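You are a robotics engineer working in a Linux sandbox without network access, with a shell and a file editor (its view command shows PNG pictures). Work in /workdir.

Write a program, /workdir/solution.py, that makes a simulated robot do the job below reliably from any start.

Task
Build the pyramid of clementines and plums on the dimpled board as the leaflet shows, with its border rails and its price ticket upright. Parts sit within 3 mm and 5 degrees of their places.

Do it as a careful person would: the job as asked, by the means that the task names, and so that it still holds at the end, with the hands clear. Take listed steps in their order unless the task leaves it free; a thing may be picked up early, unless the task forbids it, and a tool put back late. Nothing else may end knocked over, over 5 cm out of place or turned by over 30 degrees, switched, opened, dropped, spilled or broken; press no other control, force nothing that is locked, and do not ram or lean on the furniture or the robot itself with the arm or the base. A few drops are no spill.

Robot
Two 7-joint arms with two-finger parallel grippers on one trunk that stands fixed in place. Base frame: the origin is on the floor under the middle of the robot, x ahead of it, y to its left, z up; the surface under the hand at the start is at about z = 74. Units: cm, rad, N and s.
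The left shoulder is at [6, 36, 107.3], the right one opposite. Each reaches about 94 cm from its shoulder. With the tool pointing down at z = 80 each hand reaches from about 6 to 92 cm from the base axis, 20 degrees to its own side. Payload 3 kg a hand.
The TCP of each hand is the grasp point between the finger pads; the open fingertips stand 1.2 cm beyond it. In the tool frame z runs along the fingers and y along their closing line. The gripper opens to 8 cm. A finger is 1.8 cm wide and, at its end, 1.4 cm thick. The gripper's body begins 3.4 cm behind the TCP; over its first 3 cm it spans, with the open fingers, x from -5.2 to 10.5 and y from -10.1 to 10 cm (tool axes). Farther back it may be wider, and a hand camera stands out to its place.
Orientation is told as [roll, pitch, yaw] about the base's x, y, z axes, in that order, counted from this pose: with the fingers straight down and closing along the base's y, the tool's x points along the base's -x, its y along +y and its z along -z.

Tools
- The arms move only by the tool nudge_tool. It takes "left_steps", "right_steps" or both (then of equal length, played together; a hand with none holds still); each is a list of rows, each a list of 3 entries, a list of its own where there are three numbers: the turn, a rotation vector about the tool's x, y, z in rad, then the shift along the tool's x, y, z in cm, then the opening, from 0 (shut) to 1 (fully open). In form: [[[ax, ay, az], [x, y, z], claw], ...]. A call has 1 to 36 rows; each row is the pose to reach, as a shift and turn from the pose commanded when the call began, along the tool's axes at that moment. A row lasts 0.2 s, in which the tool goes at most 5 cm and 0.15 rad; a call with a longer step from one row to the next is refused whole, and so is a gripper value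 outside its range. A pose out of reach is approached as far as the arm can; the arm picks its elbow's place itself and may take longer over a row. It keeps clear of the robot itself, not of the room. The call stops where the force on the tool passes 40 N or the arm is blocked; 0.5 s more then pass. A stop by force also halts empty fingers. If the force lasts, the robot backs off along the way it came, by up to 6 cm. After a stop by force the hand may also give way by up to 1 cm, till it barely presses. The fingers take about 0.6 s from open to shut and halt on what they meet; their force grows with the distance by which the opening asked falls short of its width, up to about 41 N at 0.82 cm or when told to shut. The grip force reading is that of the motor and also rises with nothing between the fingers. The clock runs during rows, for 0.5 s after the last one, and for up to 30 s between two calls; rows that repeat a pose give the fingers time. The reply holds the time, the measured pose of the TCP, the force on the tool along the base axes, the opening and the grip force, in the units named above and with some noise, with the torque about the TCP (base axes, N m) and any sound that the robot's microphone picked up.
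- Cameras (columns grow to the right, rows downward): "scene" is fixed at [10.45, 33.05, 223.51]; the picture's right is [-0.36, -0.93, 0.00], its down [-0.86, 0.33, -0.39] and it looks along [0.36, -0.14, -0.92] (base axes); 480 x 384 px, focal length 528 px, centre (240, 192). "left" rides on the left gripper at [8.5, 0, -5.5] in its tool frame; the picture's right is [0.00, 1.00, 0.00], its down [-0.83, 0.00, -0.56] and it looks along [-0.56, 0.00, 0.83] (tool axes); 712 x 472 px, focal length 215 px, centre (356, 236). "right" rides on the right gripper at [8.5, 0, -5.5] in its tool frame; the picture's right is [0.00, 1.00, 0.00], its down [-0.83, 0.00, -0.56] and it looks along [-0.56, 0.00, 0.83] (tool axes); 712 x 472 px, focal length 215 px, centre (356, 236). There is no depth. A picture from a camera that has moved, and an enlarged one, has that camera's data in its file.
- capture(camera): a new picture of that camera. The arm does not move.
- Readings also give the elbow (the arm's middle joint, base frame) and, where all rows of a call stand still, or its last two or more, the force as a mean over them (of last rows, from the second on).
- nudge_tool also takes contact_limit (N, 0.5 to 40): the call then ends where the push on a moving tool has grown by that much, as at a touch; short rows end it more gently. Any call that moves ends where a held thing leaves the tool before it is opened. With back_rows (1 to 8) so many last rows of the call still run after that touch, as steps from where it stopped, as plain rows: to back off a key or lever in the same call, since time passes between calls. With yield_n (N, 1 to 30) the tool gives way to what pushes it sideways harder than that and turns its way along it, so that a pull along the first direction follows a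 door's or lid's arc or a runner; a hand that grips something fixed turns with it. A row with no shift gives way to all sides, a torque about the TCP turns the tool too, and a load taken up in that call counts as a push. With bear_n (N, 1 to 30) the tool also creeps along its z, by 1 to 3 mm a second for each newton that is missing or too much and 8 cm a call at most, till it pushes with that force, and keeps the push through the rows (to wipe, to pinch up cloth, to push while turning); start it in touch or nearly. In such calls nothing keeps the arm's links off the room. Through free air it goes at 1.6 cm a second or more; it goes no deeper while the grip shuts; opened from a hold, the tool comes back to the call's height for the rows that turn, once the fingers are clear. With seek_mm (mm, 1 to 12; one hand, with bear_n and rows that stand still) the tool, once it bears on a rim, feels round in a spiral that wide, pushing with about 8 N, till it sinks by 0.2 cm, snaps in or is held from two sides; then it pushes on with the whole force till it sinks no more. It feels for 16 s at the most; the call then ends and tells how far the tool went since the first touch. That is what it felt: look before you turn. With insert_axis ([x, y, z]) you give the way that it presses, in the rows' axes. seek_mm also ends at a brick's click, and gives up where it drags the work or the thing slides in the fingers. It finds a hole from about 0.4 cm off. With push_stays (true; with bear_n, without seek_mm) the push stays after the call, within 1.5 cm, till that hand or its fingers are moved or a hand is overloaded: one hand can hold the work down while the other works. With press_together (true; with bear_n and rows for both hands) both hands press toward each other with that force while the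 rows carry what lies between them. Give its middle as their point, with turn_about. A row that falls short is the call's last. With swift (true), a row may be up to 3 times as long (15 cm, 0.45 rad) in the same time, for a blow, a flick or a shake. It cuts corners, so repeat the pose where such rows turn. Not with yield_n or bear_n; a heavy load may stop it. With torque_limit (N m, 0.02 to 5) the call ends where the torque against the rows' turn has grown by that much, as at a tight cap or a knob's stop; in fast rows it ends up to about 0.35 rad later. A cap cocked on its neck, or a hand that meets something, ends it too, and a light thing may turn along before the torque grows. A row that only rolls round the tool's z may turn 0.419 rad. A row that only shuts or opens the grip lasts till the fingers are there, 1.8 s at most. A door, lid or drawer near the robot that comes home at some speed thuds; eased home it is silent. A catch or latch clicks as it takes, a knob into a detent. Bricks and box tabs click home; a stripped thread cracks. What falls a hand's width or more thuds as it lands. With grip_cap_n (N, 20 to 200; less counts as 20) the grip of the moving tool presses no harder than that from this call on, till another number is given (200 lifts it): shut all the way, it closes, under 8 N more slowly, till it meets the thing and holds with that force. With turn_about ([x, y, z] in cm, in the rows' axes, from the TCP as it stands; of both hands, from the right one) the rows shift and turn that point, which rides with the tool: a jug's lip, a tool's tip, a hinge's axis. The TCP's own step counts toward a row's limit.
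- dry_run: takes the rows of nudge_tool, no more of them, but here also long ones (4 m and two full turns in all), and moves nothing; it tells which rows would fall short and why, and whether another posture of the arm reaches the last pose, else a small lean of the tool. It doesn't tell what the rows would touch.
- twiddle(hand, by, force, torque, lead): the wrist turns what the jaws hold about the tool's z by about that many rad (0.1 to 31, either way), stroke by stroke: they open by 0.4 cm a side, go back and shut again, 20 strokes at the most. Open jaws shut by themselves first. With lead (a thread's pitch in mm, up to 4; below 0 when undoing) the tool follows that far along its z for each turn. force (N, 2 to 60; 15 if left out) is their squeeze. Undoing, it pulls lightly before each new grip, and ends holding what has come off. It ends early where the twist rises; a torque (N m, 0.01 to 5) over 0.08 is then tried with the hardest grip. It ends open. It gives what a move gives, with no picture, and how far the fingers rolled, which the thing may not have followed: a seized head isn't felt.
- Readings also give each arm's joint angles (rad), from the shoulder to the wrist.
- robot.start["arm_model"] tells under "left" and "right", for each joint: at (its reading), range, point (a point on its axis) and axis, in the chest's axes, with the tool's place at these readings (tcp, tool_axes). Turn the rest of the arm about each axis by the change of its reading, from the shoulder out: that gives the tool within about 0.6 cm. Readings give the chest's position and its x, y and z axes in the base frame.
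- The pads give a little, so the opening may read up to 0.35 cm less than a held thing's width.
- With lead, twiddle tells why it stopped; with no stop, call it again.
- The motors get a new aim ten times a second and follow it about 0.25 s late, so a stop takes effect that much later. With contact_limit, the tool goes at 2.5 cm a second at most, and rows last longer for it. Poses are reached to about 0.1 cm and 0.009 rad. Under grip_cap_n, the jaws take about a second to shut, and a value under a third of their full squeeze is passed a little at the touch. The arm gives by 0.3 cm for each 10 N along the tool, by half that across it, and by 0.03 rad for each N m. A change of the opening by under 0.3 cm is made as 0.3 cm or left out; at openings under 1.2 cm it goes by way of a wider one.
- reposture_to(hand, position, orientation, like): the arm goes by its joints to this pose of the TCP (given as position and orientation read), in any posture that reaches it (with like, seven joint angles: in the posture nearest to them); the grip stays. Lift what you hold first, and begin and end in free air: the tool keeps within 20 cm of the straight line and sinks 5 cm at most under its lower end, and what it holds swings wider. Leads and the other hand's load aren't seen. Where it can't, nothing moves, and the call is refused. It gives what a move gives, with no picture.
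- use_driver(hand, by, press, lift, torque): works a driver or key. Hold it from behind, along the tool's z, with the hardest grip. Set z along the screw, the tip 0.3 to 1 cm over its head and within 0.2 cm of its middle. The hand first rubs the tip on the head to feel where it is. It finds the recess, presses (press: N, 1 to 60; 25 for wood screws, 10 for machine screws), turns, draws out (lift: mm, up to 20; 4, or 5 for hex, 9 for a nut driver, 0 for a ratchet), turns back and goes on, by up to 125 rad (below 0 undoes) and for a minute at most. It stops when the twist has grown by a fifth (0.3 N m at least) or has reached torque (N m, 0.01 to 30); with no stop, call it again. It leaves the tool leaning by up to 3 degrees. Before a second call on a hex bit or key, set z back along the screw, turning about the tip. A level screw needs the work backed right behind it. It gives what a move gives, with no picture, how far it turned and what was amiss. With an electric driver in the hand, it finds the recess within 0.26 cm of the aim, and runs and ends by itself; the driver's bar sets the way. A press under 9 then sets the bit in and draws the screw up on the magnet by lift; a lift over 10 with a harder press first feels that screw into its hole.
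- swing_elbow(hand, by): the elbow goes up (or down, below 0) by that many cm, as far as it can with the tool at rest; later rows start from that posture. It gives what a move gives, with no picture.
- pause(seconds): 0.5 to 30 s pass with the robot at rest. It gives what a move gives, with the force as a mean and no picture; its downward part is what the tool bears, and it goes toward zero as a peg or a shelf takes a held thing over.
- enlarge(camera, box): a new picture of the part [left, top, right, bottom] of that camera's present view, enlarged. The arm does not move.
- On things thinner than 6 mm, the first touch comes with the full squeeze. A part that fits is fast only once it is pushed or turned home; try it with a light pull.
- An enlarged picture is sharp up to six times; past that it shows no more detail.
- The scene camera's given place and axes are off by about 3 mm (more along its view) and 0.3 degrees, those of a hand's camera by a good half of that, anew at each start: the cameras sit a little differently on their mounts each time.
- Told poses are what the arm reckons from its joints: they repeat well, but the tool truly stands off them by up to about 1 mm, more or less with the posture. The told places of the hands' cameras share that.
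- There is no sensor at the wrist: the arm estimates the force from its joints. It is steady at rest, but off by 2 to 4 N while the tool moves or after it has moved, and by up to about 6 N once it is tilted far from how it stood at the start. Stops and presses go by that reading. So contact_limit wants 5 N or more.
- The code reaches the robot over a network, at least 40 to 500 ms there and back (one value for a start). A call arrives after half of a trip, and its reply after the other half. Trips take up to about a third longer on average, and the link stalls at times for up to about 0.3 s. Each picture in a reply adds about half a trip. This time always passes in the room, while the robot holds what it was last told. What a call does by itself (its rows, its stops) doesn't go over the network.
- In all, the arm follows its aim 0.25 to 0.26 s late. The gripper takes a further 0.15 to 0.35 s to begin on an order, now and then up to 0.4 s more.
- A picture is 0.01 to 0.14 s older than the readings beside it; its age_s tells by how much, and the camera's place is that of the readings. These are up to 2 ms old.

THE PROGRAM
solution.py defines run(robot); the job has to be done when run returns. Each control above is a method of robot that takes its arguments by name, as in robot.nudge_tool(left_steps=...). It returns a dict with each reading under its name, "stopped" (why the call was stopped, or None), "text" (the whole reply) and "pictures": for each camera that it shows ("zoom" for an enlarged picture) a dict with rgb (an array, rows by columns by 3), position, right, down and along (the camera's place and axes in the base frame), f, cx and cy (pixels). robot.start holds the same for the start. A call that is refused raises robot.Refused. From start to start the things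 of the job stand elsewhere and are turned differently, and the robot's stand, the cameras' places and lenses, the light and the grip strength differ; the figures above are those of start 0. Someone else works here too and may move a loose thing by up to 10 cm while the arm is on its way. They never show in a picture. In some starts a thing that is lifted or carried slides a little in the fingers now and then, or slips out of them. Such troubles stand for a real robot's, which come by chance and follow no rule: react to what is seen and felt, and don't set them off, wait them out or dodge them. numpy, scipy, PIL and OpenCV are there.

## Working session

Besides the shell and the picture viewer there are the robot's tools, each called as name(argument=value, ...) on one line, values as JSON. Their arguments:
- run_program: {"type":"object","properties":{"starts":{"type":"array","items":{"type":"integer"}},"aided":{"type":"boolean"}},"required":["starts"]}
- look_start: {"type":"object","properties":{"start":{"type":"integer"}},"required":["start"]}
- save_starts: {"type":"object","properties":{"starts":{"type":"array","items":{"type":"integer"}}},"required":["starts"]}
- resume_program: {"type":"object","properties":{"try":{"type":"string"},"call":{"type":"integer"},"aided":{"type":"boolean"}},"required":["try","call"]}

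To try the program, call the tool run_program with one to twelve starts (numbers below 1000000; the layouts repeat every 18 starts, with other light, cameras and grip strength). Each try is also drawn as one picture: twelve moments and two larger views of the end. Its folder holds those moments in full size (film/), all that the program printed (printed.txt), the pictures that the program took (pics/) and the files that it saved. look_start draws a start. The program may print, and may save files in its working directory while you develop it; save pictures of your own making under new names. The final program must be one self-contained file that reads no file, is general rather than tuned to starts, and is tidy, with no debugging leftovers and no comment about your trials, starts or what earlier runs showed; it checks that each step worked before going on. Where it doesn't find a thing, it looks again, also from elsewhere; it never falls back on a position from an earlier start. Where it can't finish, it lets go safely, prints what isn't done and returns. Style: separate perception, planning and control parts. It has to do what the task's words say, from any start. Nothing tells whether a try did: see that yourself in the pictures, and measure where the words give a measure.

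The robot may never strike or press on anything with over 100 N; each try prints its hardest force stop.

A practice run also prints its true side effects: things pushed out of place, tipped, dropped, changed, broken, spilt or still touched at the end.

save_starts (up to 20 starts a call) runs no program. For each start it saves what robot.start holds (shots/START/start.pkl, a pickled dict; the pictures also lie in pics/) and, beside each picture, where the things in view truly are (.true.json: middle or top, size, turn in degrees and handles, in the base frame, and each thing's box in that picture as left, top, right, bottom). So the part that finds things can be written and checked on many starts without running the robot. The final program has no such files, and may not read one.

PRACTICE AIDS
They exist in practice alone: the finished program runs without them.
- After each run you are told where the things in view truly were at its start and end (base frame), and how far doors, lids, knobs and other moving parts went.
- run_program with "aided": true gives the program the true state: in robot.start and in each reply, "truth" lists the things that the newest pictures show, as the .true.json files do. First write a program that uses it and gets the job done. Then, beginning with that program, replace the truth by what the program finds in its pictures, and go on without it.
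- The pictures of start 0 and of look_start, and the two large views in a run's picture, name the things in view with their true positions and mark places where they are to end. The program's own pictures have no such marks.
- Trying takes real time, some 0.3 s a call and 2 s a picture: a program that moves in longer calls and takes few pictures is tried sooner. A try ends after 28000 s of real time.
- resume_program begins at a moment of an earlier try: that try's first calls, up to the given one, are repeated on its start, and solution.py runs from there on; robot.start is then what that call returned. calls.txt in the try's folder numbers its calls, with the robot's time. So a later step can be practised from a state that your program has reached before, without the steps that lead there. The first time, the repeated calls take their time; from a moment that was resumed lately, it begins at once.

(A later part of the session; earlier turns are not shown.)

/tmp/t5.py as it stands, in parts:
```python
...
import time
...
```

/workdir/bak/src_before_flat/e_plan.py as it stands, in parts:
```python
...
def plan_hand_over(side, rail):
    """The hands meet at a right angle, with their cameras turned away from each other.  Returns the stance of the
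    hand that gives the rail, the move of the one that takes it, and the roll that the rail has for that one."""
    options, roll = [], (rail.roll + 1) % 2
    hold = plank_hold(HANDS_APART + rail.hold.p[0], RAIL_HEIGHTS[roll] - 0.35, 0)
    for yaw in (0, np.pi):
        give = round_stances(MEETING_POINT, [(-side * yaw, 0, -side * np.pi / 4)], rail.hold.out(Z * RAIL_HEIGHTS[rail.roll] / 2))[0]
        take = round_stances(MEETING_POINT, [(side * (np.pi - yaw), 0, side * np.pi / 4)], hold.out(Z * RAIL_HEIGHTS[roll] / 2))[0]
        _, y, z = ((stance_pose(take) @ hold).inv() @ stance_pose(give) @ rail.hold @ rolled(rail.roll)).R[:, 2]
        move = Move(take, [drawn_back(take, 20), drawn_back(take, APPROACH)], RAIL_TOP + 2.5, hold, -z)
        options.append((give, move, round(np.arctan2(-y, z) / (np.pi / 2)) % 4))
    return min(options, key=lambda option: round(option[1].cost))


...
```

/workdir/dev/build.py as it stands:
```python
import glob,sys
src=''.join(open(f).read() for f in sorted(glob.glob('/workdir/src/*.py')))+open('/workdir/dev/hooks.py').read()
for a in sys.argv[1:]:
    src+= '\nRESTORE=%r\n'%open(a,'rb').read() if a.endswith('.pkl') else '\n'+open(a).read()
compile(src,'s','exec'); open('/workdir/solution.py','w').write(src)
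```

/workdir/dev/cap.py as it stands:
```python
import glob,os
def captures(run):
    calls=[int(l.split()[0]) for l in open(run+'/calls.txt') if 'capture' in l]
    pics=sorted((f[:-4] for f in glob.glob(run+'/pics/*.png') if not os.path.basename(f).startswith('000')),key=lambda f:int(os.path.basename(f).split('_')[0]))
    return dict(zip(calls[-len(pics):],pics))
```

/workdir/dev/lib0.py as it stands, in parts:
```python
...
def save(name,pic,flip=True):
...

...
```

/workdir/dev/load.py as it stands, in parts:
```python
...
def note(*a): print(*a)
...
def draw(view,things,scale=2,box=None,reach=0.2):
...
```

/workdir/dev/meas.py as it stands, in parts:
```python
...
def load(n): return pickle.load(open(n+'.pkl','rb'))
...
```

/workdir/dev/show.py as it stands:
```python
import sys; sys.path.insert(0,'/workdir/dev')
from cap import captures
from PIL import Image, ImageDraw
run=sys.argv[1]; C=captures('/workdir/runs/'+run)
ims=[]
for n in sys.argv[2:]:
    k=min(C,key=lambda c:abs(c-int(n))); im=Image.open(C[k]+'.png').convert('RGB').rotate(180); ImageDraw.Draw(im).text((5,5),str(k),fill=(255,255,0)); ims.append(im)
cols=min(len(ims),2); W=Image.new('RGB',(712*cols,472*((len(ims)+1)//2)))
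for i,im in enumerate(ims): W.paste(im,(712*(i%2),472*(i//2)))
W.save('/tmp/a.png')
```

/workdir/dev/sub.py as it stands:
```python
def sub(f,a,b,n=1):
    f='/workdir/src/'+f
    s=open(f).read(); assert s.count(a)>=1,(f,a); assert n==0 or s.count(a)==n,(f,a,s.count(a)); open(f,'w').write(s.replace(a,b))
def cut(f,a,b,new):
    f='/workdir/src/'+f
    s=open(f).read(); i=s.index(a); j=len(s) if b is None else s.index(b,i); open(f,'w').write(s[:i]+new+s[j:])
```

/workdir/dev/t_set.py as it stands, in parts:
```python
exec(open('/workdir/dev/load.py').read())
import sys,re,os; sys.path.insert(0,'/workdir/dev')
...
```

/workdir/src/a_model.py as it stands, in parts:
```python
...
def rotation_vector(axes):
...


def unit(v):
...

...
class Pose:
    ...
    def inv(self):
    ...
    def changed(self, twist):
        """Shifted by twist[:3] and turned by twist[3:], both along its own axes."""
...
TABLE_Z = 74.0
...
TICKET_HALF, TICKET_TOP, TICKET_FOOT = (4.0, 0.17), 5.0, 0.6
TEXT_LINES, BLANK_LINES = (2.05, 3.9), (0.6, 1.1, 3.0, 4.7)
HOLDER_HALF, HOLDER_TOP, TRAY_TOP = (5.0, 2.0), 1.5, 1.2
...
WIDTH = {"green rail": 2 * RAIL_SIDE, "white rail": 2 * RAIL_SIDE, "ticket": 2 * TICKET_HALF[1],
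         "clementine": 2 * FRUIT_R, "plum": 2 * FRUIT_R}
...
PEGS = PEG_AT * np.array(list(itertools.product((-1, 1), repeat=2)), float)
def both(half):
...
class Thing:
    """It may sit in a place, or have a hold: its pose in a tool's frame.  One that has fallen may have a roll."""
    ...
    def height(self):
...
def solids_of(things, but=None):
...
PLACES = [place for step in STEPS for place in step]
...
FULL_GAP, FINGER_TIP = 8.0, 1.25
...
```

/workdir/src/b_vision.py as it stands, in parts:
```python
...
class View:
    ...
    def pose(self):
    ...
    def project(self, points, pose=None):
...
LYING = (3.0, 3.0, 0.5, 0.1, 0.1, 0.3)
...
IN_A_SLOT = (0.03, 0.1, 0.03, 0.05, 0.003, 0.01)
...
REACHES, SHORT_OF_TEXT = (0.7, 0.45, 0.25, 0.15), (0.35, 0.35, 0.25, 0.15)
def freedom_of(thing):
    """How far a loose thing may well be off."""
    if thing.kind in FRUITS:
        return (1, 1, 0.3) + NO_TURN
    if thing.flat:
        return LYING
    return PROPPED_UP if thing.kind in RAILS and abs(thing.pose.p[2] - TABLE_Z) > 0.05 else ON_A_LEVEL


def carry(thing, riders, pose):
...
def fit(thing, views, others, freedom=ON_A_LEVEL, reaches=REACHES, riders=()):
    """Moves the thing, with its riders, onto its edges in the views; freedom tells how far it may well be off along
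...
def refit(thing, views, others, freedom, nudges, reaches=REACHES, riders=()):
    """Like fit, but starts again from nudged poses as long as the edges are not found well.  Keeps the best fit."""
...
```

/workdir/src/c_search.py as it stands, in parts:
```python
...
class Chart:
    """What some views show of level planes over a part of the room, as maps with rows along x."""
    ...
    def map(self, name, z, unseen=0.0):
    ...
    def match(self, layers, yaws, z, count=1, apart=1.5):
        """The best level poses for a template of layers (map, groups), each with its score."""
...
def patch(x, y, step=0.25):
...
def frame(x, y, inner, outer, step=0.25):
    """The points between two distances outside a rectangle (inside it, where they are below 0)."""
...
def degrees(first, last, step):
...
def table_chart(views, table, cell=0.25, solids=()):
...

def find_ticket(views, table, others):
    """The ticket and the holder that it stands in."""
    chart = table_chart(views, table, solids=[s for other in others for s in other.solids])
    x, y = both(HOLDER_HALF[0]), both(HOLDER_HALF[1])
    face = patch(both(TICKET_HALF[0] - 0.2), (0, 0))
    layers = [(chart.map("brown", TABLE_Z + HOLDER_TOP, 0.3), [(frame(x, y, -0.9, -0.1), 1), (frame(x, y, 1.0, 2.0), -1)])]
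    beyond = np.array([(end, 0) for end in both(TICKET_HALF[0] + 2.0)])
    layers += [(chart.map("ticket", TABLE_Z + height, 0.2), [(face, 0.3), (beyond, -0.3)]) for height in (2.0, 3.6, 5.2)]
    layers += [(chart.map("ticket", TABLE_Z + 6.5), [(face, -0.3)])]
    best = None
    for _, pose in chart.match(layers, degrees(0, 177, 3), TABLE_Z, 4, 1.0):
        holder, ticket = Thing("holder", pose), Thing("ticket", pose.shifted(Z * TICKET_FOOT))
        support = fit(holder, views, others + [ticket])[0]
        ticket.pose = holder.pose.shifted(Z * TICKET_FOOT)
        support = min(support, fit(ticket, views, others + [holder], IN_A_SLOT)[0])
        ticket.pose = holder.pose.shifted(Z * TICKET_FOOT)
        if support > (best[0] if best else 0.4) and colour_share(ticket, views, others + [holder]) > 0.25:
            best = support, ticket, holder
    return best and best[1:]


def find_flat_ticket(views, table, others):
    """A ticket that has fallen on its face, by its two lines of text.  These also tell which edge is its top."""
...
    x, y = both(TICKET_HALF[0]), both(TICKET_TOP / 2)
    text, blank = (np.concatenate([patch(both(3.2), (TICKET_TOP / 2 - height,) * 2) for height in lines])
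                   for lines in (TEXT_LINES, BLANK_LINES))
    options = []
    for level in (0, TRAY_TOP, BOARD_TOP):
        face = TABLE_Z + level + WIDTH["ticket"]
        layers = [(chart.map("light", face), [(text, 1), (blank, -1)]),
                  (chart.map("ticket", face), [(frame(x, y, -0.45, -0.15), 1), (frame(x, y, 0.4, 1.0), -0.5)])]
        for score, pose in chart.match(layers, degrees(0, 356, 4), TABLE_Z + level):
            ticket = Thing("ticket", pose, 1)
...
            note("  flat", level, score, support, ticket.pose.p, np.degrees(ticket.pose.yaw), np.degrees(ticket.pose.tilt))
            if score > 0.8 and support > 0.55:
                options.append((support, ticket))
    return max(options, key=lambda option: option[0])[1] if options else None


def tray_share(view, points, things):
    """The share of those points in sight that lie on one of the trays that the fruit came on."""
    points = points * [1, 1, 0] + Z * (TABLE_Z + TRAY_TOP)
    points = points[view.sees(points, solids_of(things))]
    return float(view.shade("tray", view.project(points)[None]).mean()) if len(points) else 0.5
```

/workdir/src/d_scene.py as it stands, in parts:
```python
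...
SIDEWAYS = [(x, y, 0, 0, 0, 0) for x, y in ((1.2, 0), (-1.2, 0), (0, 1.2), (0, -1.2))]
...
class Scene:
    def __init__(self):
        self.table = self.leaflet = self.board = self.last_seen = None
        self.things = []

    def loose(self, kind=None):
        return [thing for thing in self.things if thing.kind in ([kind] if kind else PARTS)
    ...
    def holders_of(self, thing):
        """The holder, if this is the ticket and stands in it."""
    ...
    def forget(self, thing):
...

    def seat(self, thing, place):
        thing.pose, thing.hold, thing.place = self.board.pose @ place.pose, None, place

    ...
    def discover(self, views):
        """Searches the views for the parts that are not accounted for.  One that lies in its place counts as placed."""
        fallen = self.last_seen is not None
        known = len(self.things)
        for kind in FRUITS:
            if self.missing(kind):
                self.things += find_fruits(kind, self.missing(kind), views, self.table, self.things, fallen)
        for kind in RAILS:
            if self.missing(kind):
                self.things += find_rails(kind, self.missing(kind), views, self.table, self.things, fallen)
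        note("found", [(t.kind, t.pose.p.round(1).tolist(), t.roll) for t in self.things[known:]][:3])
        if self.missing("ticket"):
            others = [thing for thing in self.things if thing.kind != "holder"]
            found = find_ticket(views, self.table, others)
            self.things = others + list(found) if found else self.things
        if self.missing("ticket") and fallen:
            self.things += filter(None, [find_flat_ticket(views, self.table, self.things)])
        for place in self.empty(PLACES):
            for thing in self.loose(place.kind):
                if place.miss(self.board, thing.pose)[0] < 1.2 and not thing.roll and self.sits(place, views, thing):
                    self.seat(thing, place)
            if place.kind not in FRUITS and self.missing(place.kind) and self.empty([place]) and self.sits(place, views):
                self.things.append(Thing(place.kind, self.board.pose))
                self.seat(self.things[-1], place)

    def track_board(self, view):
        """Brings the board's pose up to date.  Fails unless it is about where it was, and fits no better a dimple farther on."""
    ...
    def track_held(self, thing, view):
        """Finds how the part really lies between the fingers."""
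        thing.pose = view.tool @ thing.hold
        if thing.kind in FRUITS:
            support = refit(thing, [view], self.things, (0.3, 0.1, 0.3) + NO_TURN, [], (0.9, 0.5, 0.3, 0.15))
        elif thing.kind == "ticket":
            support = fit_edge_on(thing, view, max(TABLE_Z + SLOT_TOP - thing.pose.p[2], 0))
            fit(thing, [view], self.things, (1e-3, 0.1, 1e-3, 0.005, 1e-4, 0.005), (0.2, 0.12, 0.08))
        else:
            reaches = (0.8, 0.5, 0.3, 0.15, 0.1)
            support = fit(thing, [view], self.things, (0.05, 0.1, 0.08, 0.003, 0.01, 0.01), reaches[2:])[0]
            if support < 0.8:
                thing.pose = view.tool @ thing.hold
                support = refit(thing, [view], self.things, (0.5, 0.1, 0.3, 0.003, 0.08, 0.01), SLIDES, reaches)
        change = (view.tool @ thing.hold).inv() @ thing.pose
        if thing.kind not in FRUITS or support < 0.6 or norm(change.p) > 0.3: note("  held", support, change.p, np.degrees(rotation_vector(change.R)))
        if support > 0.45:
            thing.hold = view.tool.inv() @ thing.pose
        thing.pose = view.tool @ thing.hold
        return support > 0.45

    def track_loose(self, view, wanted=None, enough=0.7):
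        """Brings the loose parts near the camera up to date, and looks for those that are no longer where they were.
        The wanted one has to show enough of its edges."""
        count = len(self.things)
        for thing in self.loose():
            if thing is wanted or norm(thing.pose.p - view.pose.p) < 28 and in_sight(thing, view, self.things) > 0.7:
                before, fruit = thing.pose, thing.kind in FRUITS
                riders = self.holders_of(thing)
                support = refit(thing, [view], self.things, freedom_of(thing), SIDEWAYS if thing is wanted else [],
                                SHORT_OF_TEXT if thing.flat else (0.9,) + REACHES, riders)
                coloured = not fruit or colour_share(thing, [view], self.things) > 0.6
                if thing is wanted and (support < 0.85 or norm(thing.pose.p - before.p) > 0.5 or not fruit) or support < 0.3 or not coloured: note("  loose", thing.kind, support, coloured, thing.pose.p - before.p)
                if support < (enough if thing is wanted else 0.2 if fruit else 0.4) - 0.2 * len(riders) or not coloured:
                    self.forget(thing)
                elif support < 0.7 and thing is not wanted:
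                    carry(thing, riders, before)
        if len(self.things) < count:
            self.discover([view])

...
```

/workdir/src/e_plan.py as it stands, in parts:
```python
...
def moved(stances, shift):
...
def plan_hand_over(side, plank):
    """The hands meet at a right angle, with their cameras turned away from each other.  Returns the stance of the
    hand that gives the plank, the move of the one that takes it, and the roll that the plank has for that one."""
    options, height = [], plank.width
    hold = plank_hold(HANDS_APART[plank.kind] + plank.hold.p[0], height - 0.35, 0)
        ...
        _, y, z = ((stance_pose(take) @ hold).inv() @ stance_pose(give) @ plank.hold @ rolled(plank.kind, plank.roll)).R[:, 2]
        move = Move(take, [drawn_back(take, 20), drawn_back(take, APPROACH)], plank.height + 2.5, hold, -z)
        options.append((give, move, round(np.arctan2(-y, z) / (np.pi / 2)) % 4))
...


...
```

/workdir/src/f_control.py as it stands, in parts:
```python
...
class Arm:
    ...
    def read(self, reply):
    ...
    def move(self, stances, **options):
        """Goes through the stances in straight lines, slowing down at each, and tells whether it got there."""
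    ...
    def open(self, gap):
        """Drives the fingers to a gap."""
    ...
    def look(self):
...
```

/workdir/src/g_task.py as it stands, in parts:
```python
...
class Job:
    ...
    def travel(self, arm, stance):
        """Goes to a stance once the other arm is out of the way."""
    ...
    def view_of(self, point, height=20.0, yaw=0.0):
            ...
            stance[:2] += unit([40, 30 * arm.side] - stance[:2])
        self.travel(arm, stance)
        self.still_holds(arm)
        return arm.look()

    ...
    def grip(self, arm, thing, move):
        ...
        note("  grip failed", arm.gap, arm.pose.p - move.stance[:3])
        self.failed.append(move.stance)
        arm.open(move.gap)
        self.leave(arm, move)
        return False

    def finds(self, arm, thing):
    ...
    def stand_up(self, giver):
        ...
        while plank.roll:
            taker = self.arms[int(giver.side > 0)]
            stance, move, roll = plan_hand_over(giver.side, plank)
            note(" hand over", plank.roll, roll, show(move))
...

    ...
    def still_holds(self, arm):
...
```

```bash
cd /workdir && cat > /tmp/e.py <<'E'
exec(open('/workdir/dev/sub.py').read())
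cut('c_search.py','def find_flat_ticket','def tray_share','''def match_text(chart, levels, yaws):
    """The score and the pose of the best match of a flat ticket's two lines of text, which also tell its top from its foot."""
    text, blank = (np.concatenate([patch(both(3.3), (TICKET_TOP / 2 - height,) * 2) for height in lines])
                   for lines in (TEXT_LINES, BLANK_LINES))
    border, beyond = (frame(both(TICKET_HALF[0]), both(TICKET_TOP / 2), *span) for span in ((-0.4, -0.15), (0.15, 0.4)))
    matches = []
    for foot in TABLE_Z + np.array(levels):
        layers = [(chart.map("light", foot + WIDTH["ticket"]), [(text, 1), (blank, -1)]),
                  (chart.map("ticket", foot + WIDTH["ticket"]), [(border, 1), (beyond, -0.5)])]
        matches += chart.match(layers, yaws, foot)
    return max(matches, key=lambda match: match[0])


def fit_flat_ticket(ticket, views, others):
    """Finds a ticket that lies on its face within a few cm of its pose, at any height.  Returns the support."""
    chart = Chart(views, ticket.pose.p[:2] - 8, ticket.pose.p[:2] + 8, 0.1)
    yaws = ticket.pose.yaw + np.pi * (ticket.roll == 3) + degrees(-10, 10, 2)
    (score, ticket.pose), ticket.roll = match_text(chart, np.arange(0, 2.5, 0.3), yaws), 1
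    support = refit(ticket, views, others, LYING, [(0, 0, 0, *way, 0) for way in 0.3 * unit(PEGS)], SHORT_OF_TEXT)
    note("  flat", score, support, ticket.pose.p, np.degrees(ticket.pose.yaw), np.degrees(ticket.pose.tilt))
    return support * (score > 0.9)


def find_flat_ticket(views, table, others):
    chart = table_chart(views, table, solids=solids_of(other for other in others if other.kind == "leaflet"))
    ticket = Thing("ticket", match_text(chart, [TRAY_TOP / 2], degrees(0, 356, 4))[1], 1)
    return ticket if fit_flat_ticket(ticket, views, others) > 0.55 else None


''')
sub('b_vision.py','''    if thing.flat:
        return LYING
''','')
sub('d_scene.py','''                support = refit(thing, [view], self.things, freedom_of(thing), SIDEWAYS if thing is wanted else [],
                                SHORT_OF_TEXT if thing.flat else (0.9,) + REACHES, riders)''','''                if thing.flat:
                    support = fit_flat_ticket(thing, [view], self.things)
                else:
                    support = refit(thing, [view], self.things, freedom_of(thing), SIDEWAYS if thing is wanted else [],
                                    (0.9,) + REACHES, riders)''')
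sub('d_scene.py','''        elif thing.kind == "ticket":
            support = fit_edge_on''','''        elif thing.flat:
            support = refit(thing, [view], self.things, (0.4, 0.05, 0.05, 0.02, 0.05, 0.01),
                            [(x, 0, 0, 0, 0, 0) for x in both(0.5)], SHORT_OF_TEXT)
        elif thing.kind == "ticket":
            support = fit_edge_on''')
sub('g_task.py','''            taker = self.arms[int(giver.side > 0)]
''','''            self.scene.track_held(plank, giver.look())
            taker = self.arms[int(giver.side > 0)]
''')
sub('e_plan.py','plank.height + 2.5, hold, -z)','RAIL_TOP + 2.5, hold, -z)')
E
python3 /tmp/e.py; python3 /tmp/t5.py | grep -v colour; ls runs/028_start44/state_3[4-9]*
```

```text
370 None
  flat 2.2308297157287598 0.8518519617331195 [64.21 32.01 75.3 ] -85.55884565986221 1.2070007429266354
1.0688915252685547
372 None
  flat 2.195633888244629 0.9299702005360916 [64.24 32.02 75.28] -85.38569335438041 0.4279614714650138
1.0885725021362305
375 None
  flat 1.9020090103149414 0.8608772721168217 [64.47 31.97 75.48] -84.25524621454362 1.7708637967767158
1.0671517848968506
389 None
  flat 1.7854762077331543 0.8124924345693484 [64.43 32.15 75.46] -87.31333586470004 2.667682740493642
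1.0660691261291504
(array([64.3 , 35.05, 76.71, -1.52,  0.  ,  0.  ]), 7.0, np.float64(0.3828686230086399), array([-2.9 ,  0.  ,  1.25]))
None
[63.41 31.54 77.05  0.    0.    0.  ] [59.08 29.04 77.05  0.    0.    0.  ] 0.5978593826293945
runs/028_start44/state_358.pkl
runs/028_start44/state_368.pkl
runs/028_start44/state_380.pkl
runs/028_start44/state_386.pkl
runs/028_start44/state_394.pkl
```

```bash
cd /workdir && python3 dev/build.py runs/028_start44/state_368.pkl
```

```text
(no output)
```

resume_program(try="028_start44", call=368)

```text
start 44: the program ran to its end; ended at 864 s after 51 calls; force stops 0; side effects: none; picture: runs/029_start44/film.png
truly, at the start (base frame, cm): dimpled display board middle [56.6, -5.1, 76.7], turned 93.0 degrees; green border rail middle [46.0, -42.9, 75.4], turned -77.0 degrees; green border rail middle [52.6, -33.8, 75.4], turned -87.0 degrees; white border rail middle [57.5, -32.0, 75.4], turned -89.0 degrees; white border rail middle [62.4, -33.0, 75.4], turned -90.0 degrees; clementine middle [43.9, 37.8, 76.4], turned -180.0 degrees; clementine middle [52.3, 29.0, 77.1], turned -159.0 degrees; clementine middle [52.6, 22.2, 77.1], turned 96.0 degrees; clementine middle [41.8, 10.6, 76.4], turned 2.0 degrees; clementine middle [51.9, 46.7, 76.4], turned 58.0 degrees; clementine middle [65.7, 47.4, 76.4], turned 99.0 degrees; clementine middle [42.9, 20.7, 76.4], turned 141.0 degrees; clementine middle [59.4, 15.6, 77.1], turned -73.0 degrees; clementine middle [82.9, 32.4, 76.4], turned 6.0 degrees; clementine middle [65.9, 29.3, 77.1], turned -89.0 degrees; plum middle [68.5, -23.8, 77.1], turned 146.0 degrees
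truly, at the end (base frame, cm): dimpled display board middle [55.5, -5.2, 76.7], turned 93.0 degrees; green border rail middle [63.6, -4.8, 77.6], turned -87.0 degrees; green border rail middle [44.8, -5.6, 77.6], turned -87.0 degrees; white border rail middle [53.7, 4.1, 77.6], turned -177.0 degrees; white border rail middle [54.6, -14.6, 77.6], turned -177.0 degrees; clementine middle [54.2, -5.2, 78.3], turned -177.0 degrees; clementine middle [48.4, 0.2, 78.3], turned -90.0 degrees; clementine middle [54.4, -10.9, 78.3], turned 98.0 degrees; clementine middle [48.6, -5.5, 78.3], turned 5.0 degrees; clementine middle [60.1, -10.6, 78.3], turned 61.0 degrees; clementine middle [54.1, -5.3, 84.3], turned 56.0 degrees; clementine middle [59.9, -5.0, 78.3], turned -158.0 degrees; clementine middle [54.0, 0.4, 78.3], turned -130.0 degrees; clementine middle [59.6, 0.6, 78.4], turned -39.0 degrees; clementine middle [48.8, -11.2, 78.3], turned -167.0 degrees; plum middle [51.3, -2.5, 81.3], turned 147.0 degrees
The pyramid is built.
SUMMARY 419 calls 864 s
```

```bash
cd /workdir && r=$(ls -d runs/*_start44 | tail -1); grep -v "sits \(clem\|plum\|white\|green\)" $r/log.txt | cut -c1-150 | head -60
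```

```text
[368 0] == placed 18 setbacks 0 missing 1
[370 750] found []
[370 750]   flat 2.23 0.89 [64.26 32.   75.24] -85.58 3.02
[370 750]  seize ticket [64.04 34.89 76.49] yaw -85 lean [0. 0.] gap 7.0 hold [-2.9   0.    1.25] cost 0.38
[373 759]   flat 1.99 0.94 [64.17 32.04 75.26] -85.32 0.53
[373 759]   loose ticket 0.94 True [-0.09  0.04  0.03]
[374 763]    ! left changed by as much as was asked; the commanded pose now lies [] off [-0.01 -0.06  0.65] F [-1.6, -0.1, 0.0] gap 7.02
[376 767]   gripped 5.06 39.6 [-0.02 -0.06 -0.06]
[378 769]   held 0.78 [0.05 0.03 0.02] [-0.03 -0.36 -0.11]
[378 769]  hand over 1 0 [48.85 -1.52 99.52] yaw 180 lean [ 0. 45.] gap 5.3 hold [-2.85  0.    4.65] cost -1.00
[385 793]   gripped 0.37 40.1 [-0.02  0.03 -0.01]
[387 797]  put [  0.  -12.8   2.4] [67.18 -7.43 81.03] yaw 92 lean [0. 0.] gap 2.2 hold [-2.85  0.    4.65] cost 0.55
[390 806]   held 0.67 [ 0.33 -0.04  0.24] [ 0.11 -0.8  -0.1 ]
[390 806]  put [  0.  -12.8   2.4] [67.08 -7.67 80.9 ] yaw 92 lean [ 0. -1.] gap 2.2 hold [-3.19 -0.04  4.41] cost 0.11
[392 808]   held 0.67 [-0.01  0.   -0.05] [ 0.05  0.63 -0.02]
[392 808]  put [  0.  -12.8   2.4] [67.13 -7.71 80.96] yaw 92 lean [ 0. -0.] gap 2.2 hold [-3.18 -0.04  4.46] cost 0.10
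[394 809]   held 0.67 [-0.01 -0.04 -0.03] [ 0.01  0.33 -0.01]
[397 814]   held 0.67 [ 0.13 -0.06  0.14] [ 0.02  1.58 -0.02]
[397 814]   seated [ 0.16 -0.08  0.19] 1.51
[404 822]   board 0.83 [0.02 0.02 0.01] 0.08
[404 822]   lean 6.35
[410 832]   board 0.82 [-0.01 -0.    0.01] 0.02
[410 832]   lean 0.66
[410 832]   sits ticket 0.7 1.0 0.02 0.66
[410 832] == placed 19 setbacks 0 missing 0
[416 856]   board 0.81 [-0.33 -0.01 -0.04] -0.27
The pyramid is built.
```

```bash
cd /workdir && ls runs/029_start44/film | head -20; python3 -c "
from PIL import Image
im=Image.open('runs/029_start44/film.png'); print(im.size)"; python3 dev/show.py 029_start44 390 397 410 416; grep -A3 "^37[4-7] " runs/029_start44/calls.txt | cut -c1-200 | head
```

```text
00_0s.png
01_34s.png
02_84s.png
03_115s.png
04_148s.png
05_212s.png
06_265s.png
07_371s.png
08_461s.png
09_569s.png
10_785s.png
11_864s.png
(1280, 1000)
374 763.3 s nudge_tool
375 765.4 s pause
376 767.2 s nudge_tool
377 768.7 s nudge_tool
378 768.8 s capture
379 774.7 s nudge_tool
380 779.3 s nudge_tool
```

View /tmp/a.png

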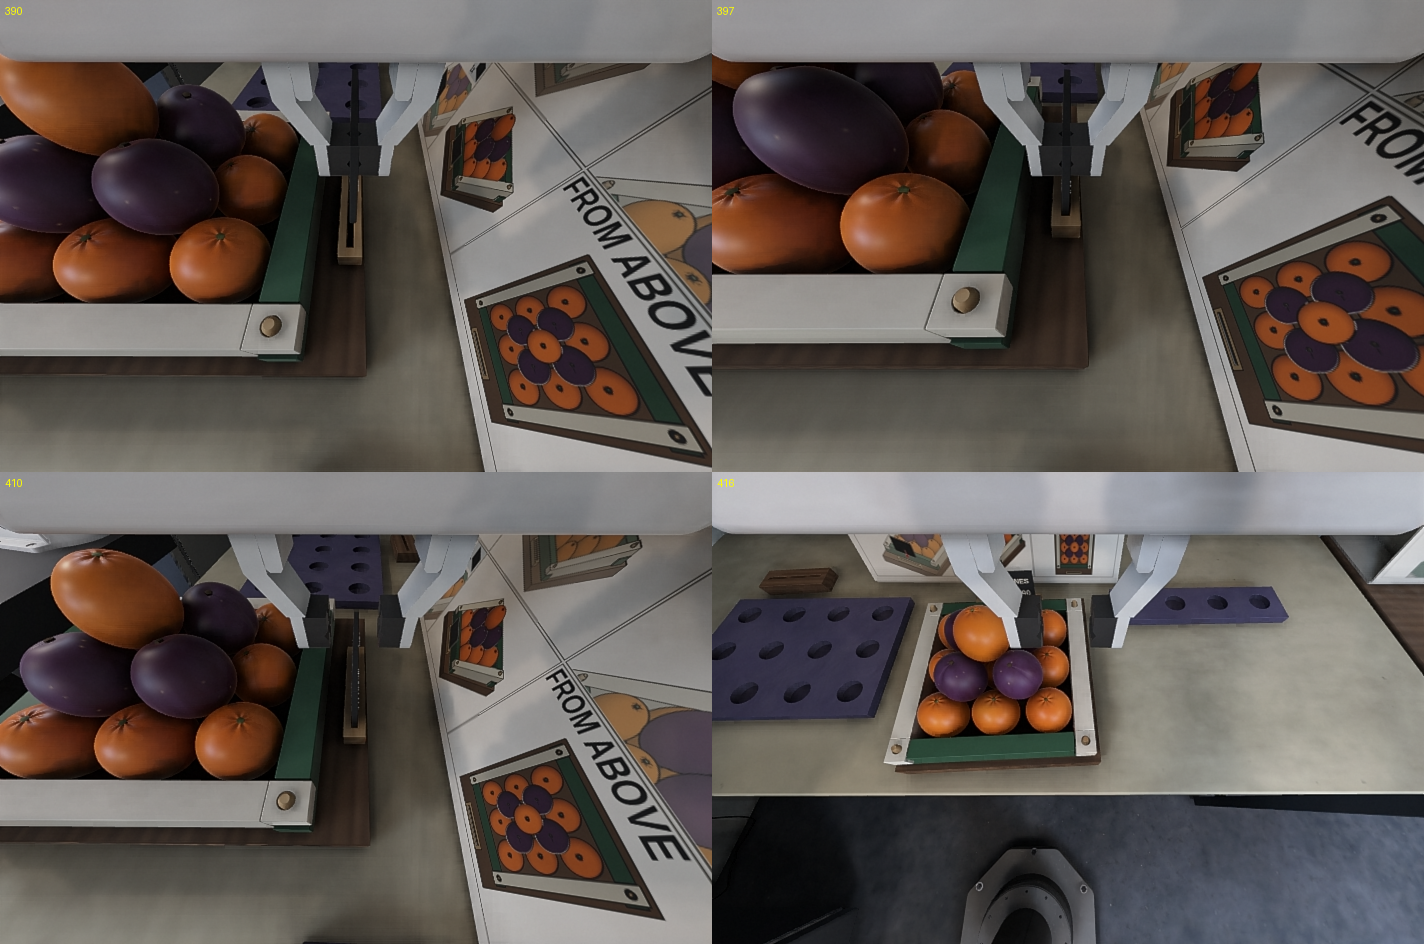

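```bash
cd /workdir && awk -F'[][ ]' '$2>=370' runs/028_start43/log.txt | grep -v "sits \(clem\|plum\|white\|green\)" | cut -c1-130 | head -14; cat > /tmp/t6.py <<'E'
exec(open('/workdir/dev/load.py').read())
ims=[]
for run,n in (('028_start43',386),('029_start44',404),('029_start44',410)):
    s,v=look(run,n); s.track_board(v)
    tk=[t for t in s.things if t.kind=='ticket'][0]
    others=[t for t in s.things if t is not tk]
    out=[]
    for lean in (-.115,-.06,0,.06,.115):
        t=Thing('ticket',(s.board.pose@PLACES[-1].pose).changed(np.array([0,0,0,lean,0,0])))
        r=fit(t,[v],others,IN_A_SLOT); rel=(s.board.pose@PLACES[-1].pose).inv()@t.pose
        out.append((round(r[0],2),round(float(np.degrees(rotation_vector(rel.R)[0])),1),round(float(rel.p[1]),2)))
    print(out)
    t=Thing('ticket',s.board.pose@PLACES[-1].pose)
    v.rgb=np.clip(v.rgb*1.6,0,255).astype(np.uint8)
    im=draw(v,[t],5); c=(np.array([712,472])-v.project(t.pose.out([[0,0,2.5]]))[0])*5
    x,y=c.astype(int); ims.append(im[y-450:y+400,x-170:x+170])
Image.fromarray(np.concatenate(ims,1)).save('/tmp/b.png')
E
python3 /tmp/t6.py
```

```text
[371 803]   gripped 0.32 25.8 [ 0.05 -0.    0.08]
[372 804]  put [  0.  -12.8   2.4] [33.62 -1.61 81.1 ] yaw -94 lean [0. 0.] gap 2.2 hold [0.  0.  4.7] cost 0.31
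[376 814]   held 0.91 [-0.08 -0.01 -0.1 ] [0.01 0.15 0.06]
[379 820]   held 0.9 [-0.22  0.02  0.12] [-0.03  0.71  0.09]
[379 820]   seated [-0.18 -0.02  0.17] 0.88
[386 828]   lean 2.68
[386 828]   sits ticket 0.98 0.43 0.02 2.68
[386 828] == placed 19 setbacks 0 missing 0
[391 844]   sits ticket 0.58 0.49 0.04 3.01
The pyramid is built.
[(0.39, -7.7, -0.03), (0.48, 0.1, -0.03), (0.98, 2.7, 0.02), (0.98, 2.8, 0.03), (0.98, 2.9, 0.04)]
  board 0.8275426757731857 [0.02 0.02 0.01] 0.07371333440587223
[(0.55, -2.2, 0.0), (0.56, -2.0, 0.02), (0.56, -1.7, 0.03), (0.61, 5.8, -0.03), (0.64, 6.5, 0.02)]
  board 0.8206530059598188 [-0.01 -0.    0.01] 0.024006192634919717
[(0.22, -6.8, -0.02), (0.73, 0.1, -0.07), (0.7, 0.7, -0.02), (0.57, 6.2, -0.0), (0.6, 7.0, 0.06)]
```

View /tmp/b.png

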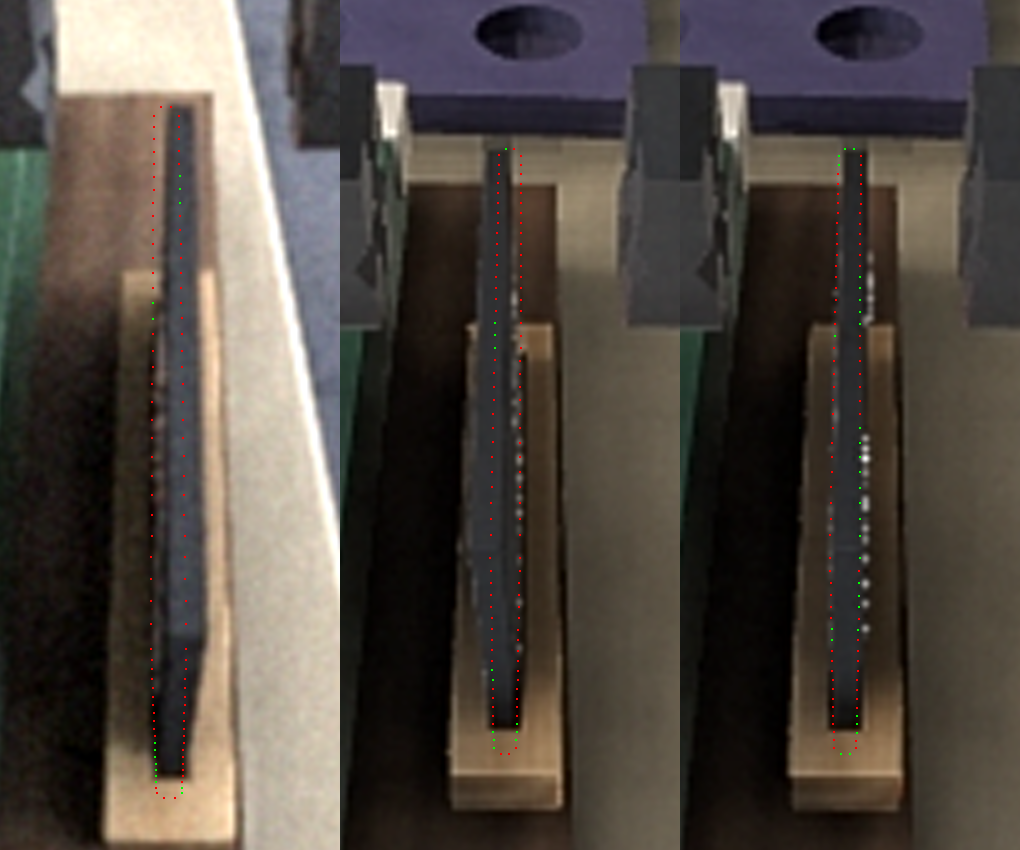

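```bash
cd /workdir && for r in 52 39 36 40 42; do echo $r $(ls runs/028_start$r/state_* | tail -2 | head -1) $(grep "seize ticket" runs/028_start$r/log.txt | head -1 | cut -c1-70); done
cat > dev/mkdrop.py <<'E'
import sys
kind,dx,dy,dz,dyaw,lx,ly=sys.argv[1],*map(float,sys.argv[2:8])
open('/tmp/drop.py','w').write(f'''
_take = Job.take; _D = []
def _take_drop(self, arm, thing, target, move):
    ok = _take(self, arm, thing, target, move)
    if ok and thing.kind == {kind!r} and not _D:
        _D.append(1)
        arm.move([arm.stance + np.array([{dx}, {dy}, {dz}, np.radians({dyaw}), np.radians({lx}), np.radians({ly})])])
        arm.open(6.0); arm.move([moved(arm.stance, 3 * Z)]); arm.open(0.0)
        return self.still_holds(arm)
    return ok
Job.take = _take_drop
''')
E
cat > dev/last.sh <<'E'
#!/bin/bash
r=$(ls -d /workdir/runs/*_start$1 | tail -1); echo $r
grep -v "sits \(clem\|plum\|white\|green\)\|  board \|found \[\]\|^mount" $r/log.txt | sed 's/changed by as much as was asked; the commanded pose now lies/touch/' | cut -c1-${W:-130} | head -${2:-50}
E
chmod +x dev/last.sh
```

```text
52 runs/028_start52/state_347.pkl [347 725] seize ticket [74.1 32.29 79.3 ] yaw 85 lean [-0. 0.] gap
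39 runs/028_start39/state_338.pkl [338 760] seize ticket [77.64 39.68 79.3 ] yaw -87 lean [-0. -0.] gap
36 runs/028_start36/state_339.pkl [339 727] seize ticket [80.67 34.63 79.3 ] yaw 73 lean [-0. 0.] gap
40 runs/028_start40/state_356.pkl [356 771] seize ticket [81.03 41.12 79.3 ] yaw -76 lean [-0. -0.] gap
42 runs/028_start42/state_338.pkl [338 770] seize ticket [69.03 39.64 79.3 ] yaw 76 lean [-0. 0.] gap
```

```bash
cd /workdir && python3 dev/mkdrop.py ticket 2.2 0 -2.5 0 15 0 && python3 dev/build.py runs/028_start52/state_347.pkl /tmp/drop.py
```

```text
(no output)
```

resume_program(try="028_start52", call=347)

```text
start 52: the program ran to its end; ended at 888 s after 82 calls; force stops 0; side effects: none; picture: runs/030_start52/film.png
truly, at the start (base frame, cm): dimpled display board middle [59.5, 1.0, 76.7], turned -90.0 degrees; green border rail middle [57.2, -28.9, 75.4], turned -98.0 degrees; green border rail middle [51.9, -32.6, 75.4], turned -89.0 degrees; white border rail middle [43.5, -3.0, 75.4], turned -92.0 degrees; white border rail middle [62.6, -28.6, 75.4], turned -91.0 degrees; clementine middle [56.4, 52.4, 76.4], turned 8.0 degrees; clementine middle [46.3, 35.3, 76.4], turned 24.0 degrees; clementine middle [52.0, 27.6, 77.1], turned 95.0 degrees; clementine middle [52.0, 20.8, 77.1], turned 13.0 degrees; clementine middle [58.7, 41.2, 77.1], turned -71.0 degrees; clementine middle [42.6, 17.8, 76.4], turned -40.0 degrees; clementine middle [82.3, 37.9, 76.4], turned -8.0 degrees; clementine middle [82.5, 30.8, 76.4], turned -94.0 degrees; clementine middle [46.6, 50.2, 76.4], turned -21.0 degrees; clementine middle [70.3, 53.3, 76.4], turned 0.0 degrees; plum middle [74.9, -47.6, 76.4], turned 87.0 degrees
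truly, at the end (base frame, cm): dimpled display board middle [55.4, 1.0, 76.7], turned -90.0 degrees; green border rail middle [47.2, 1.0, 77.6], turned -90.0 degrees; green border rail middle [66.0, 1.1, 77.6], turned 90.0 degrees; white border rail middle [56.6, 10.4, 77.6], turned -180.0 degrees; white border rail middle [56.7, -8.4, 77.6], turned -180.0 degrees; clementine middle [56.7, -4.7, 78.3], turned 97.0 degrees; clementine middle [56.6, 6.6, 78.3], turned -108.0 degrees; clementine middle [51.0, 6.6, 78.3], turned -8.0 degrees; clementine middle [51.0, 1.0, 78.3], turned -40.0 degrees; clementine middle [56.6, 1.0, 84.2], turned -7.0 degrees; clementine middle [62.4, -4.6, 78.4], turned -81.0 degrees; clementine middle [51.0, -4.7, 78.3], turned -20.0 degrees; clementine middle [62.3, 6.6, 78.3], turned -14.0 degrees; plum middle [59.5, 3.8, 81.4], turned 146.0 degrees; plum middle [53.8, 3.8, 81.3], turned -4.0 degrees; plum middle [53.9, -1.9, 81.2], turned -69.0 degrees
[359 746] lost ticket [77.47 32.34 79.76]
Not finished: the ticket could not be put in its place.  Still to be placed: ticket.
SUMMARY 429 calls 888 s
```

```bash
cd /workdir && dev/last.sh 52
```

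```text
/workdir/runs/030_start52
[347 0] == placed 18 setbacks 0 missing 0
[347 0]  seize ticket [74.1  32.29 79.3 ] yaw 85 lean [-0.  0.] gap 2.3 hold [0.  0.  4.7] cost 0.84
[352 734]   loose ticket 0.79 True [-0.04  0.02  0.  ]
[354 739]   gripped 0.32 36.2 [-0.   -0.05 -0.02]
[359 746] lost ticket [77.47 32.34 79.76]
[360 746] == placed 18 setbacks 1 missing 1
[362 754]  seize ticket [74.18 32.3  79.3 ] yaw 84 lean [0. 0.] gap 2.3 hold [0.  0.  4.7] cost 0.85
[365 761]   loose ticket 0.66 True [-0.12  0.02  0.  ]
[368 765]   grip failed 0.0 [-0.05 -0.04  0.04]
[370 770] == placed 18 setbacks 2 missing 0
[370 770]  seize ticket [74.07 32.31 79.3 ] yaw -94 lean [-0.  0.] gap 2.3 hold [0.  0.  4.7] cost 1.22
[374 780]   loose ticket 0.51 True [-0.06 -0.43 -0.  ]
[378 786]   grip failed 0.0 [ 0.01 -0.01  0.02]
[380 790] == placed 18 setbacks 3 missing 0
[380 790]  seize ticket [74.   31.88 79.3 ] yaw -94 lean [-0.  0.] gap 2.3 hold [0.  0.  4.7] cost 1.79
[381 790]   loose ticket 0.55 True [ 0.02  0.06 -0.  ]
[384 795]   grip failed 0.0 [ 0.01 -0.04 -0.01]
[386 799] == placed 18 setbacks 4 missing 0
[386 799]  seize ticket [74.02 31.94 79.3 ] yaw 85 lean [-0.  0.] gap 2.3 hold [0.  0.  4.7] cost 2.36
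[390 810]   loose ticket 0.68 True [0.05 0.4  0.  ]
[394 816]   grip failed 0.0 [-0.07  0.11  0.09]
[396 820] == placed 18 setbacks 5 missing 0
[396 820]  seize ticket [74.07 32.34 79.3 ] yaw 85 lean [-0.  0.] gap 2.3 hold [0.  0.  4.7] cost 3.64
[397 820]   loose ticket 0.67 True [-0.   -0.02  0.  ]
[400 825]   grip failed 0.0 [-0.02  0.09  0.01]
[402 830] == placed 18 setbacks 6 missing 0
[402 830]  seize ticket [74.07 32.32 79.3 ] yaw -94 lean [-0.  0.] gap 2.3 hold [0.  0.  4.7] cost 4.22
[406 840]   loose ticket 0.59 True [-0.02 -0.08 -0.  ]
[409 845]   grip failed 0.0 [ 0.03 -0.01  0.04]
[411 850] == placed 18 setbacks 7 missing 0
[411 850]  seize ticket [74.14 33.44 79.3 ] yaw -94 lean [ -2. -20.] gap 2.3 hold [0.48 0.   4.83] cost 4.61
[413 852]   loose ticket 0.43 True [ 0.06 -0.03  0.  ]
[416 857]   grip failed 0.0 [ 0.04 -0.06 -0.02]
[418 861] == placed 18 setbacks 8 missing 0
[418 861]  seize ticket [74.19 33.41 79.3 ] yaw 85 lean [ -1. -20.] gap 2.3 hold [-0.48  0.    4.83] cost 4.69
[421 870]   loose ticket 0.75 True [-0.06  0.09  0.  ]
[424 876]   grip failed 0.0 [ 0.04 -0.01  0.08]
Not finished: the ticket could not be put in its place.  Still to be placed: ticket.
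```

```bash
cd /workdir && python3 dev/show.py 030_start52 362 365; cat > /tmp/t7.py <<'E'
exec(open('/workdir/dev/load.py').read())
_cs=colour_share
def colour_share(*a):
    r=_cs(*a); print('   colour',round(r,2),end=''); return r
_f=fit
for run,n in (('030_start52',362),('030_start52',365)):
    s,v=look(run,n)
    others=[t for t in s.things if t.kind not in('ticket','holder')]
    print(n,find_ticket([v],s.table,others)); find_flat_ticket([v],s.table,others)
E
python3 /tmp/t7.py
```

```text
362 None
  flat 1.0149810314178467 0.0 [55.64  5.57 74.  ] 180.0 0.0
   colour 0.34365 (<__main__.Thing object at 0x7fb4e20a6eb0>, <__main__.Thing object at 0x7fb4e20a6e40>)
  flat 1.7138558626174927 0.7300557363985625 [77.44 34.14 74.37] -65.97858582207611 15.437487929245592
```

View /tmp/a.png

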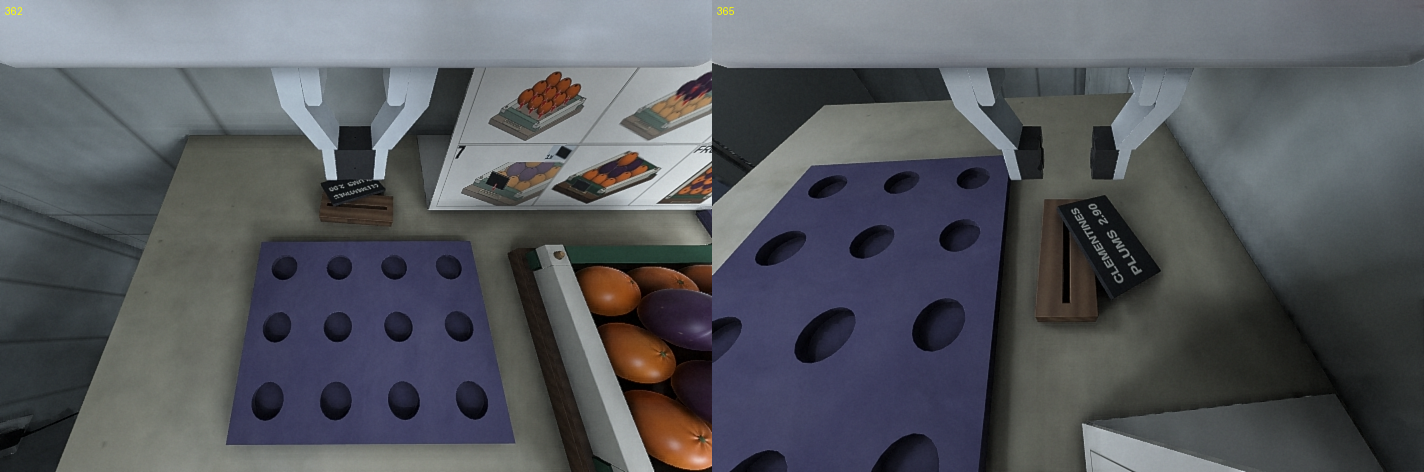

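```bash
cd /workdir && cat > /tmp/e.py <<'E'
exec(open('/workdir/dev/sub.py').read())
sub('c_search.py','''def find_ticket(views, table, others):
    """The ticket and the holder that it stands in."""''','''def find_ticket(views, table, others, enough):
    """The ticket and the holder that it stands in, if both show enough of their edges."""''')
sub('c_search.py','(best[0] if best else 0.4) and colour_share','(best[0] if best else enough) and colour_share')
sub('c_search.py','''        if support > (best[0] if best else enough)''','''        note("  upright", support, colour_share(ticket, views, others + [holder]))
        if support > (best[0] if best else enough)''')
sub('c_search.py','support * (score > 0.9)','support * (score > 1.0)')
sub('d_scene.py','''        self.things = []

''','''        self.things, self.false_tickets = [], 0

''')
sub('d_scene.py','find_ticket(views, self.table, others)','find_ticket(views, self.table, others, min(0.4 + 0.2 * self.false_tickets, 0.9))')
sub('d_scene.py','''    def seat(self, thing, place):''','''    def felt_nothing(self, thing):
        """An empty holder can look much like one with the ticket in it, so more is asked of the next sighting."""
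        if self.holders_of(thing):
            self.false_tickets += 1
            self.forget(thing)

    def seat(self, thing, place):''')
sub('g_task.py','''        self.failed.append(move.stance)
        arm.open(move.gap)
''','''        self.failed.append(move.stance)
        if arm.gap < 0.4 * thing.width:
            self.scene.felt_nothing(thing)
        arm.open(move.gap)
''')
sub('g_task.py','''        self.travel(arm, stance)
        self.still_holds(arm)
        return arm.look()''','''        if self.travel(arm, stance) and not arm.load:
            arm.open(FULL_GAP)
        self.still_holds(arm)
        return arm.look()''')
E
python3 /tmp/e.py; python3 dev/build.py runs/030_start52/state_360.pkl
```

```text
(no output)
```

resume_program(try="030_start52", call=360)

```text
start 52: the program ran to its end; ended at 892 s after 60 calls; force stops 0; side effects: none; picture: runs/031_start52/film.png
truly, at the start (base frame, cm): dimpled display board middle [59.5, 1.0, 76.7], turned -90.0 degrees; green border rail middle [57.2, -28.9, 75.4], turned -98.0 degrees; green border rail middle [51.9, -32.6, 75.4], turned -89.0 degrees; white border rail middle [43.5, -3.0, 75.4], turned -92.0 degrees; white border rail middle [62.6, -28.6, 75.4], turned -91.0 degrees; clementine middle [56.4, 52.4, 76.4], turned 8.0 degrees; clementine middle [46.3, 35.3, 76.4], turned 24.0 degrees; clementine middle [52.0, 27.6, 77.1], turned 95.0 degrees; clementine middle [52.0, 20.8, 77.1], turned 13.0 degrees; clementine middle [58.7, 41.2, 77.1], turned -71.0 degrees; clementine middle [42.6, 17.8, 76.4], turned -40.0 degrees; clementine middle [82.3, 37.9, 76.4], turned -8.0 degrees; clementine middle [82.5, 30.8, 76.4], turned -94.0 degrees; clementine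 middle [46.6, 50.2, 76.4], turned -21.0 degrees; clementine middle [70.3, 53.3, 76.4], turned 0.0 degrees; plum middle [74.9, -47.6, 76.4], turned 87.0 degrees
truly, at the end (base frame, cm): dimpled display board middle [55.4, 1.0, 76.7], turned -90.0 degrees; green border rail middle [47.2, 1.0, 77.6], turned -90.0 degrees; green border rail middle [66.0, 1.1, 77.6], turned 90.0 degrees; white border rail middle [56.6, 10.4, 77.6], turned -180.0 degrees; white border rail middle [56.7, -8.4, 77.6], turned -180.0 degrees; clementine middle [56.7, 1.0, 78.3], turned 9.0 degrees; clementine middle [56.7, -4.7, 78.3], turned 97.0 degrees; clementine middle [56.6, 6.6, 78.3], turned -108.0 degrees; clementine middle [51.0, 6.6, 78.3], turned -8.0 degrees; clementine middle [51.0, 1.0, 78.3], turned -40.0 degrees; clementine middle [56.6, 1.0, 84.2], turned -7.0 degrees; clementine middle [62.4, -4.6, 78.4], turned -81.0 degrees; clementine middle [51.0, -4.6, 78.3], turned -20.0 degrees; clementine middle [62.3, 6.6, 78.3], turned -14.0 degrees; plum middle [59.5, 3.8, 81.4], turned 146.0 degrees; plum middle [53.8, 3.8, 81.3], turned -4.0 degrees
[371 772] lost ticket [77.55 32.72 74.08]
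[414 869] lost ticket [43.69  1.01 76.37]
Not finished: no ticket can be taken.  Still to be placed: ticket.
SUMMARY 420 calls 892 s
```

```bash
cd /workdir && dev/last.sh 52 60
```

```text
/workdir/runs/031_start52
[360 0] == placed 18 setbacks 0 missing 1
[363 755]   upright 0.19 0.47
[363 755]   upright 0.37 0.46
[363 755]   upright 0.14 0.51
[363 755]   upright 0.37 0.46
[363 755]   flat 1.51 0.76 [77.55 32.72 74.08] 114.43 15.64
[367 764]  slide [76.47 32.04 75.66 -0.52  0.    0.  ] [-2.17 -1.25  0.    0.    0.    0.  ]
[368 766]    ! left touch [] off [0.04 0.01 2.96] F [1.5, 1.3, 1.8] gap 0.0
[371 772] lost ticket [77.55 32.72 74.08]
[371 772] == placed 18 setbacks 1 missing 1
[374 776]   upright 0.32 0.52
[374 776]   upright 0.1 0.48
[374 776]   upright 0.23 0.39
[374 776]   upright 0.26 0.52
[374 776]   flat 2.32 1.0 [76.11 31.56 74.97] -65.33 1.45
[374 776]  seize ticket [74.9  34.2  76.22] yaw -65 lean [0. 0.] gap 7.0 hold [-2.9   0.    1.25] cost 3.65
[377 784]   flat 2.12 0.91 [75.41 31.63 75.7 ] -65.94 0.18
[377 784]   loose ticket 0.91 True [-0.7   0.07  0.73]
[380 790]   gripped 5.1 35.1 [ 0.    0.   -0.73]
[382 792]   held 0.36 [-0.6   0.05  0.02] [-0.44  0.85 -0.04]
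[382 792]  hand over 1 0 [48.9  -1.52 99.52] yaw 180 lean [ 0. 45.] gap 5.3 hold [-2.9   0.    4.65] cost -1.00
[389 816]   gripped 0.34 36.3 [-0.04  0.05  0.11]
[391 821]  put [  0.  -12.8   2.4] [43.77 -1.87 81.01] yaw 90 lean [0. 0.] gap 2.2 hold [-2.9   0.    4.65] cost 0.41
[394 830]   held 0.57 [-0.19  0.1  -0.08] [-0.05 -0.09 -0.02]
[394 830]  put [  0.  -12.8   2.4] [43.81 -1.67 81.1 ] yaw 90 lean [-0. -0.] gap 2.2 hold [-2.71  0.1   4.73] cost 0.25
[396 831]   held 0.67 [-0.01 -0.01  0.  ] [-0.02 -0.11 -0.01]
[398 836]   lowered [ 0.05 -0.06  0.13]
[399 836]   held 0.67 [-0.03  0.04 -0.02] [-0.06 -0.39 -0.01]
[399 836]   seated [0.08 0.08 0.12] 0.3
[406 844]   lean 0.28
[406 844]   sits ticket 0.73 0.63 0.04 0.99
[406 844] == placed 19 setbacks 0 missing 0
[414 869]   sits ticket 0.69 0.0 0.01 8.58
[414 869] lost ticket [43.69  1.01 76.37]
[414 869] == placed 18 setbacks 0 missing 1
[417 880]   upright 0.13 0.0
[417 880]   upright 0.01 0.0
[417 880]   upright 0.07 0.13
[417 880]   upright 0.1 0.09
[417 880]   flat 1.35 0.87 [44.47  0.27 76.44] -88.63 0.83
Not finished: no ticket can be taken.  Still to be placed: ticket.
```

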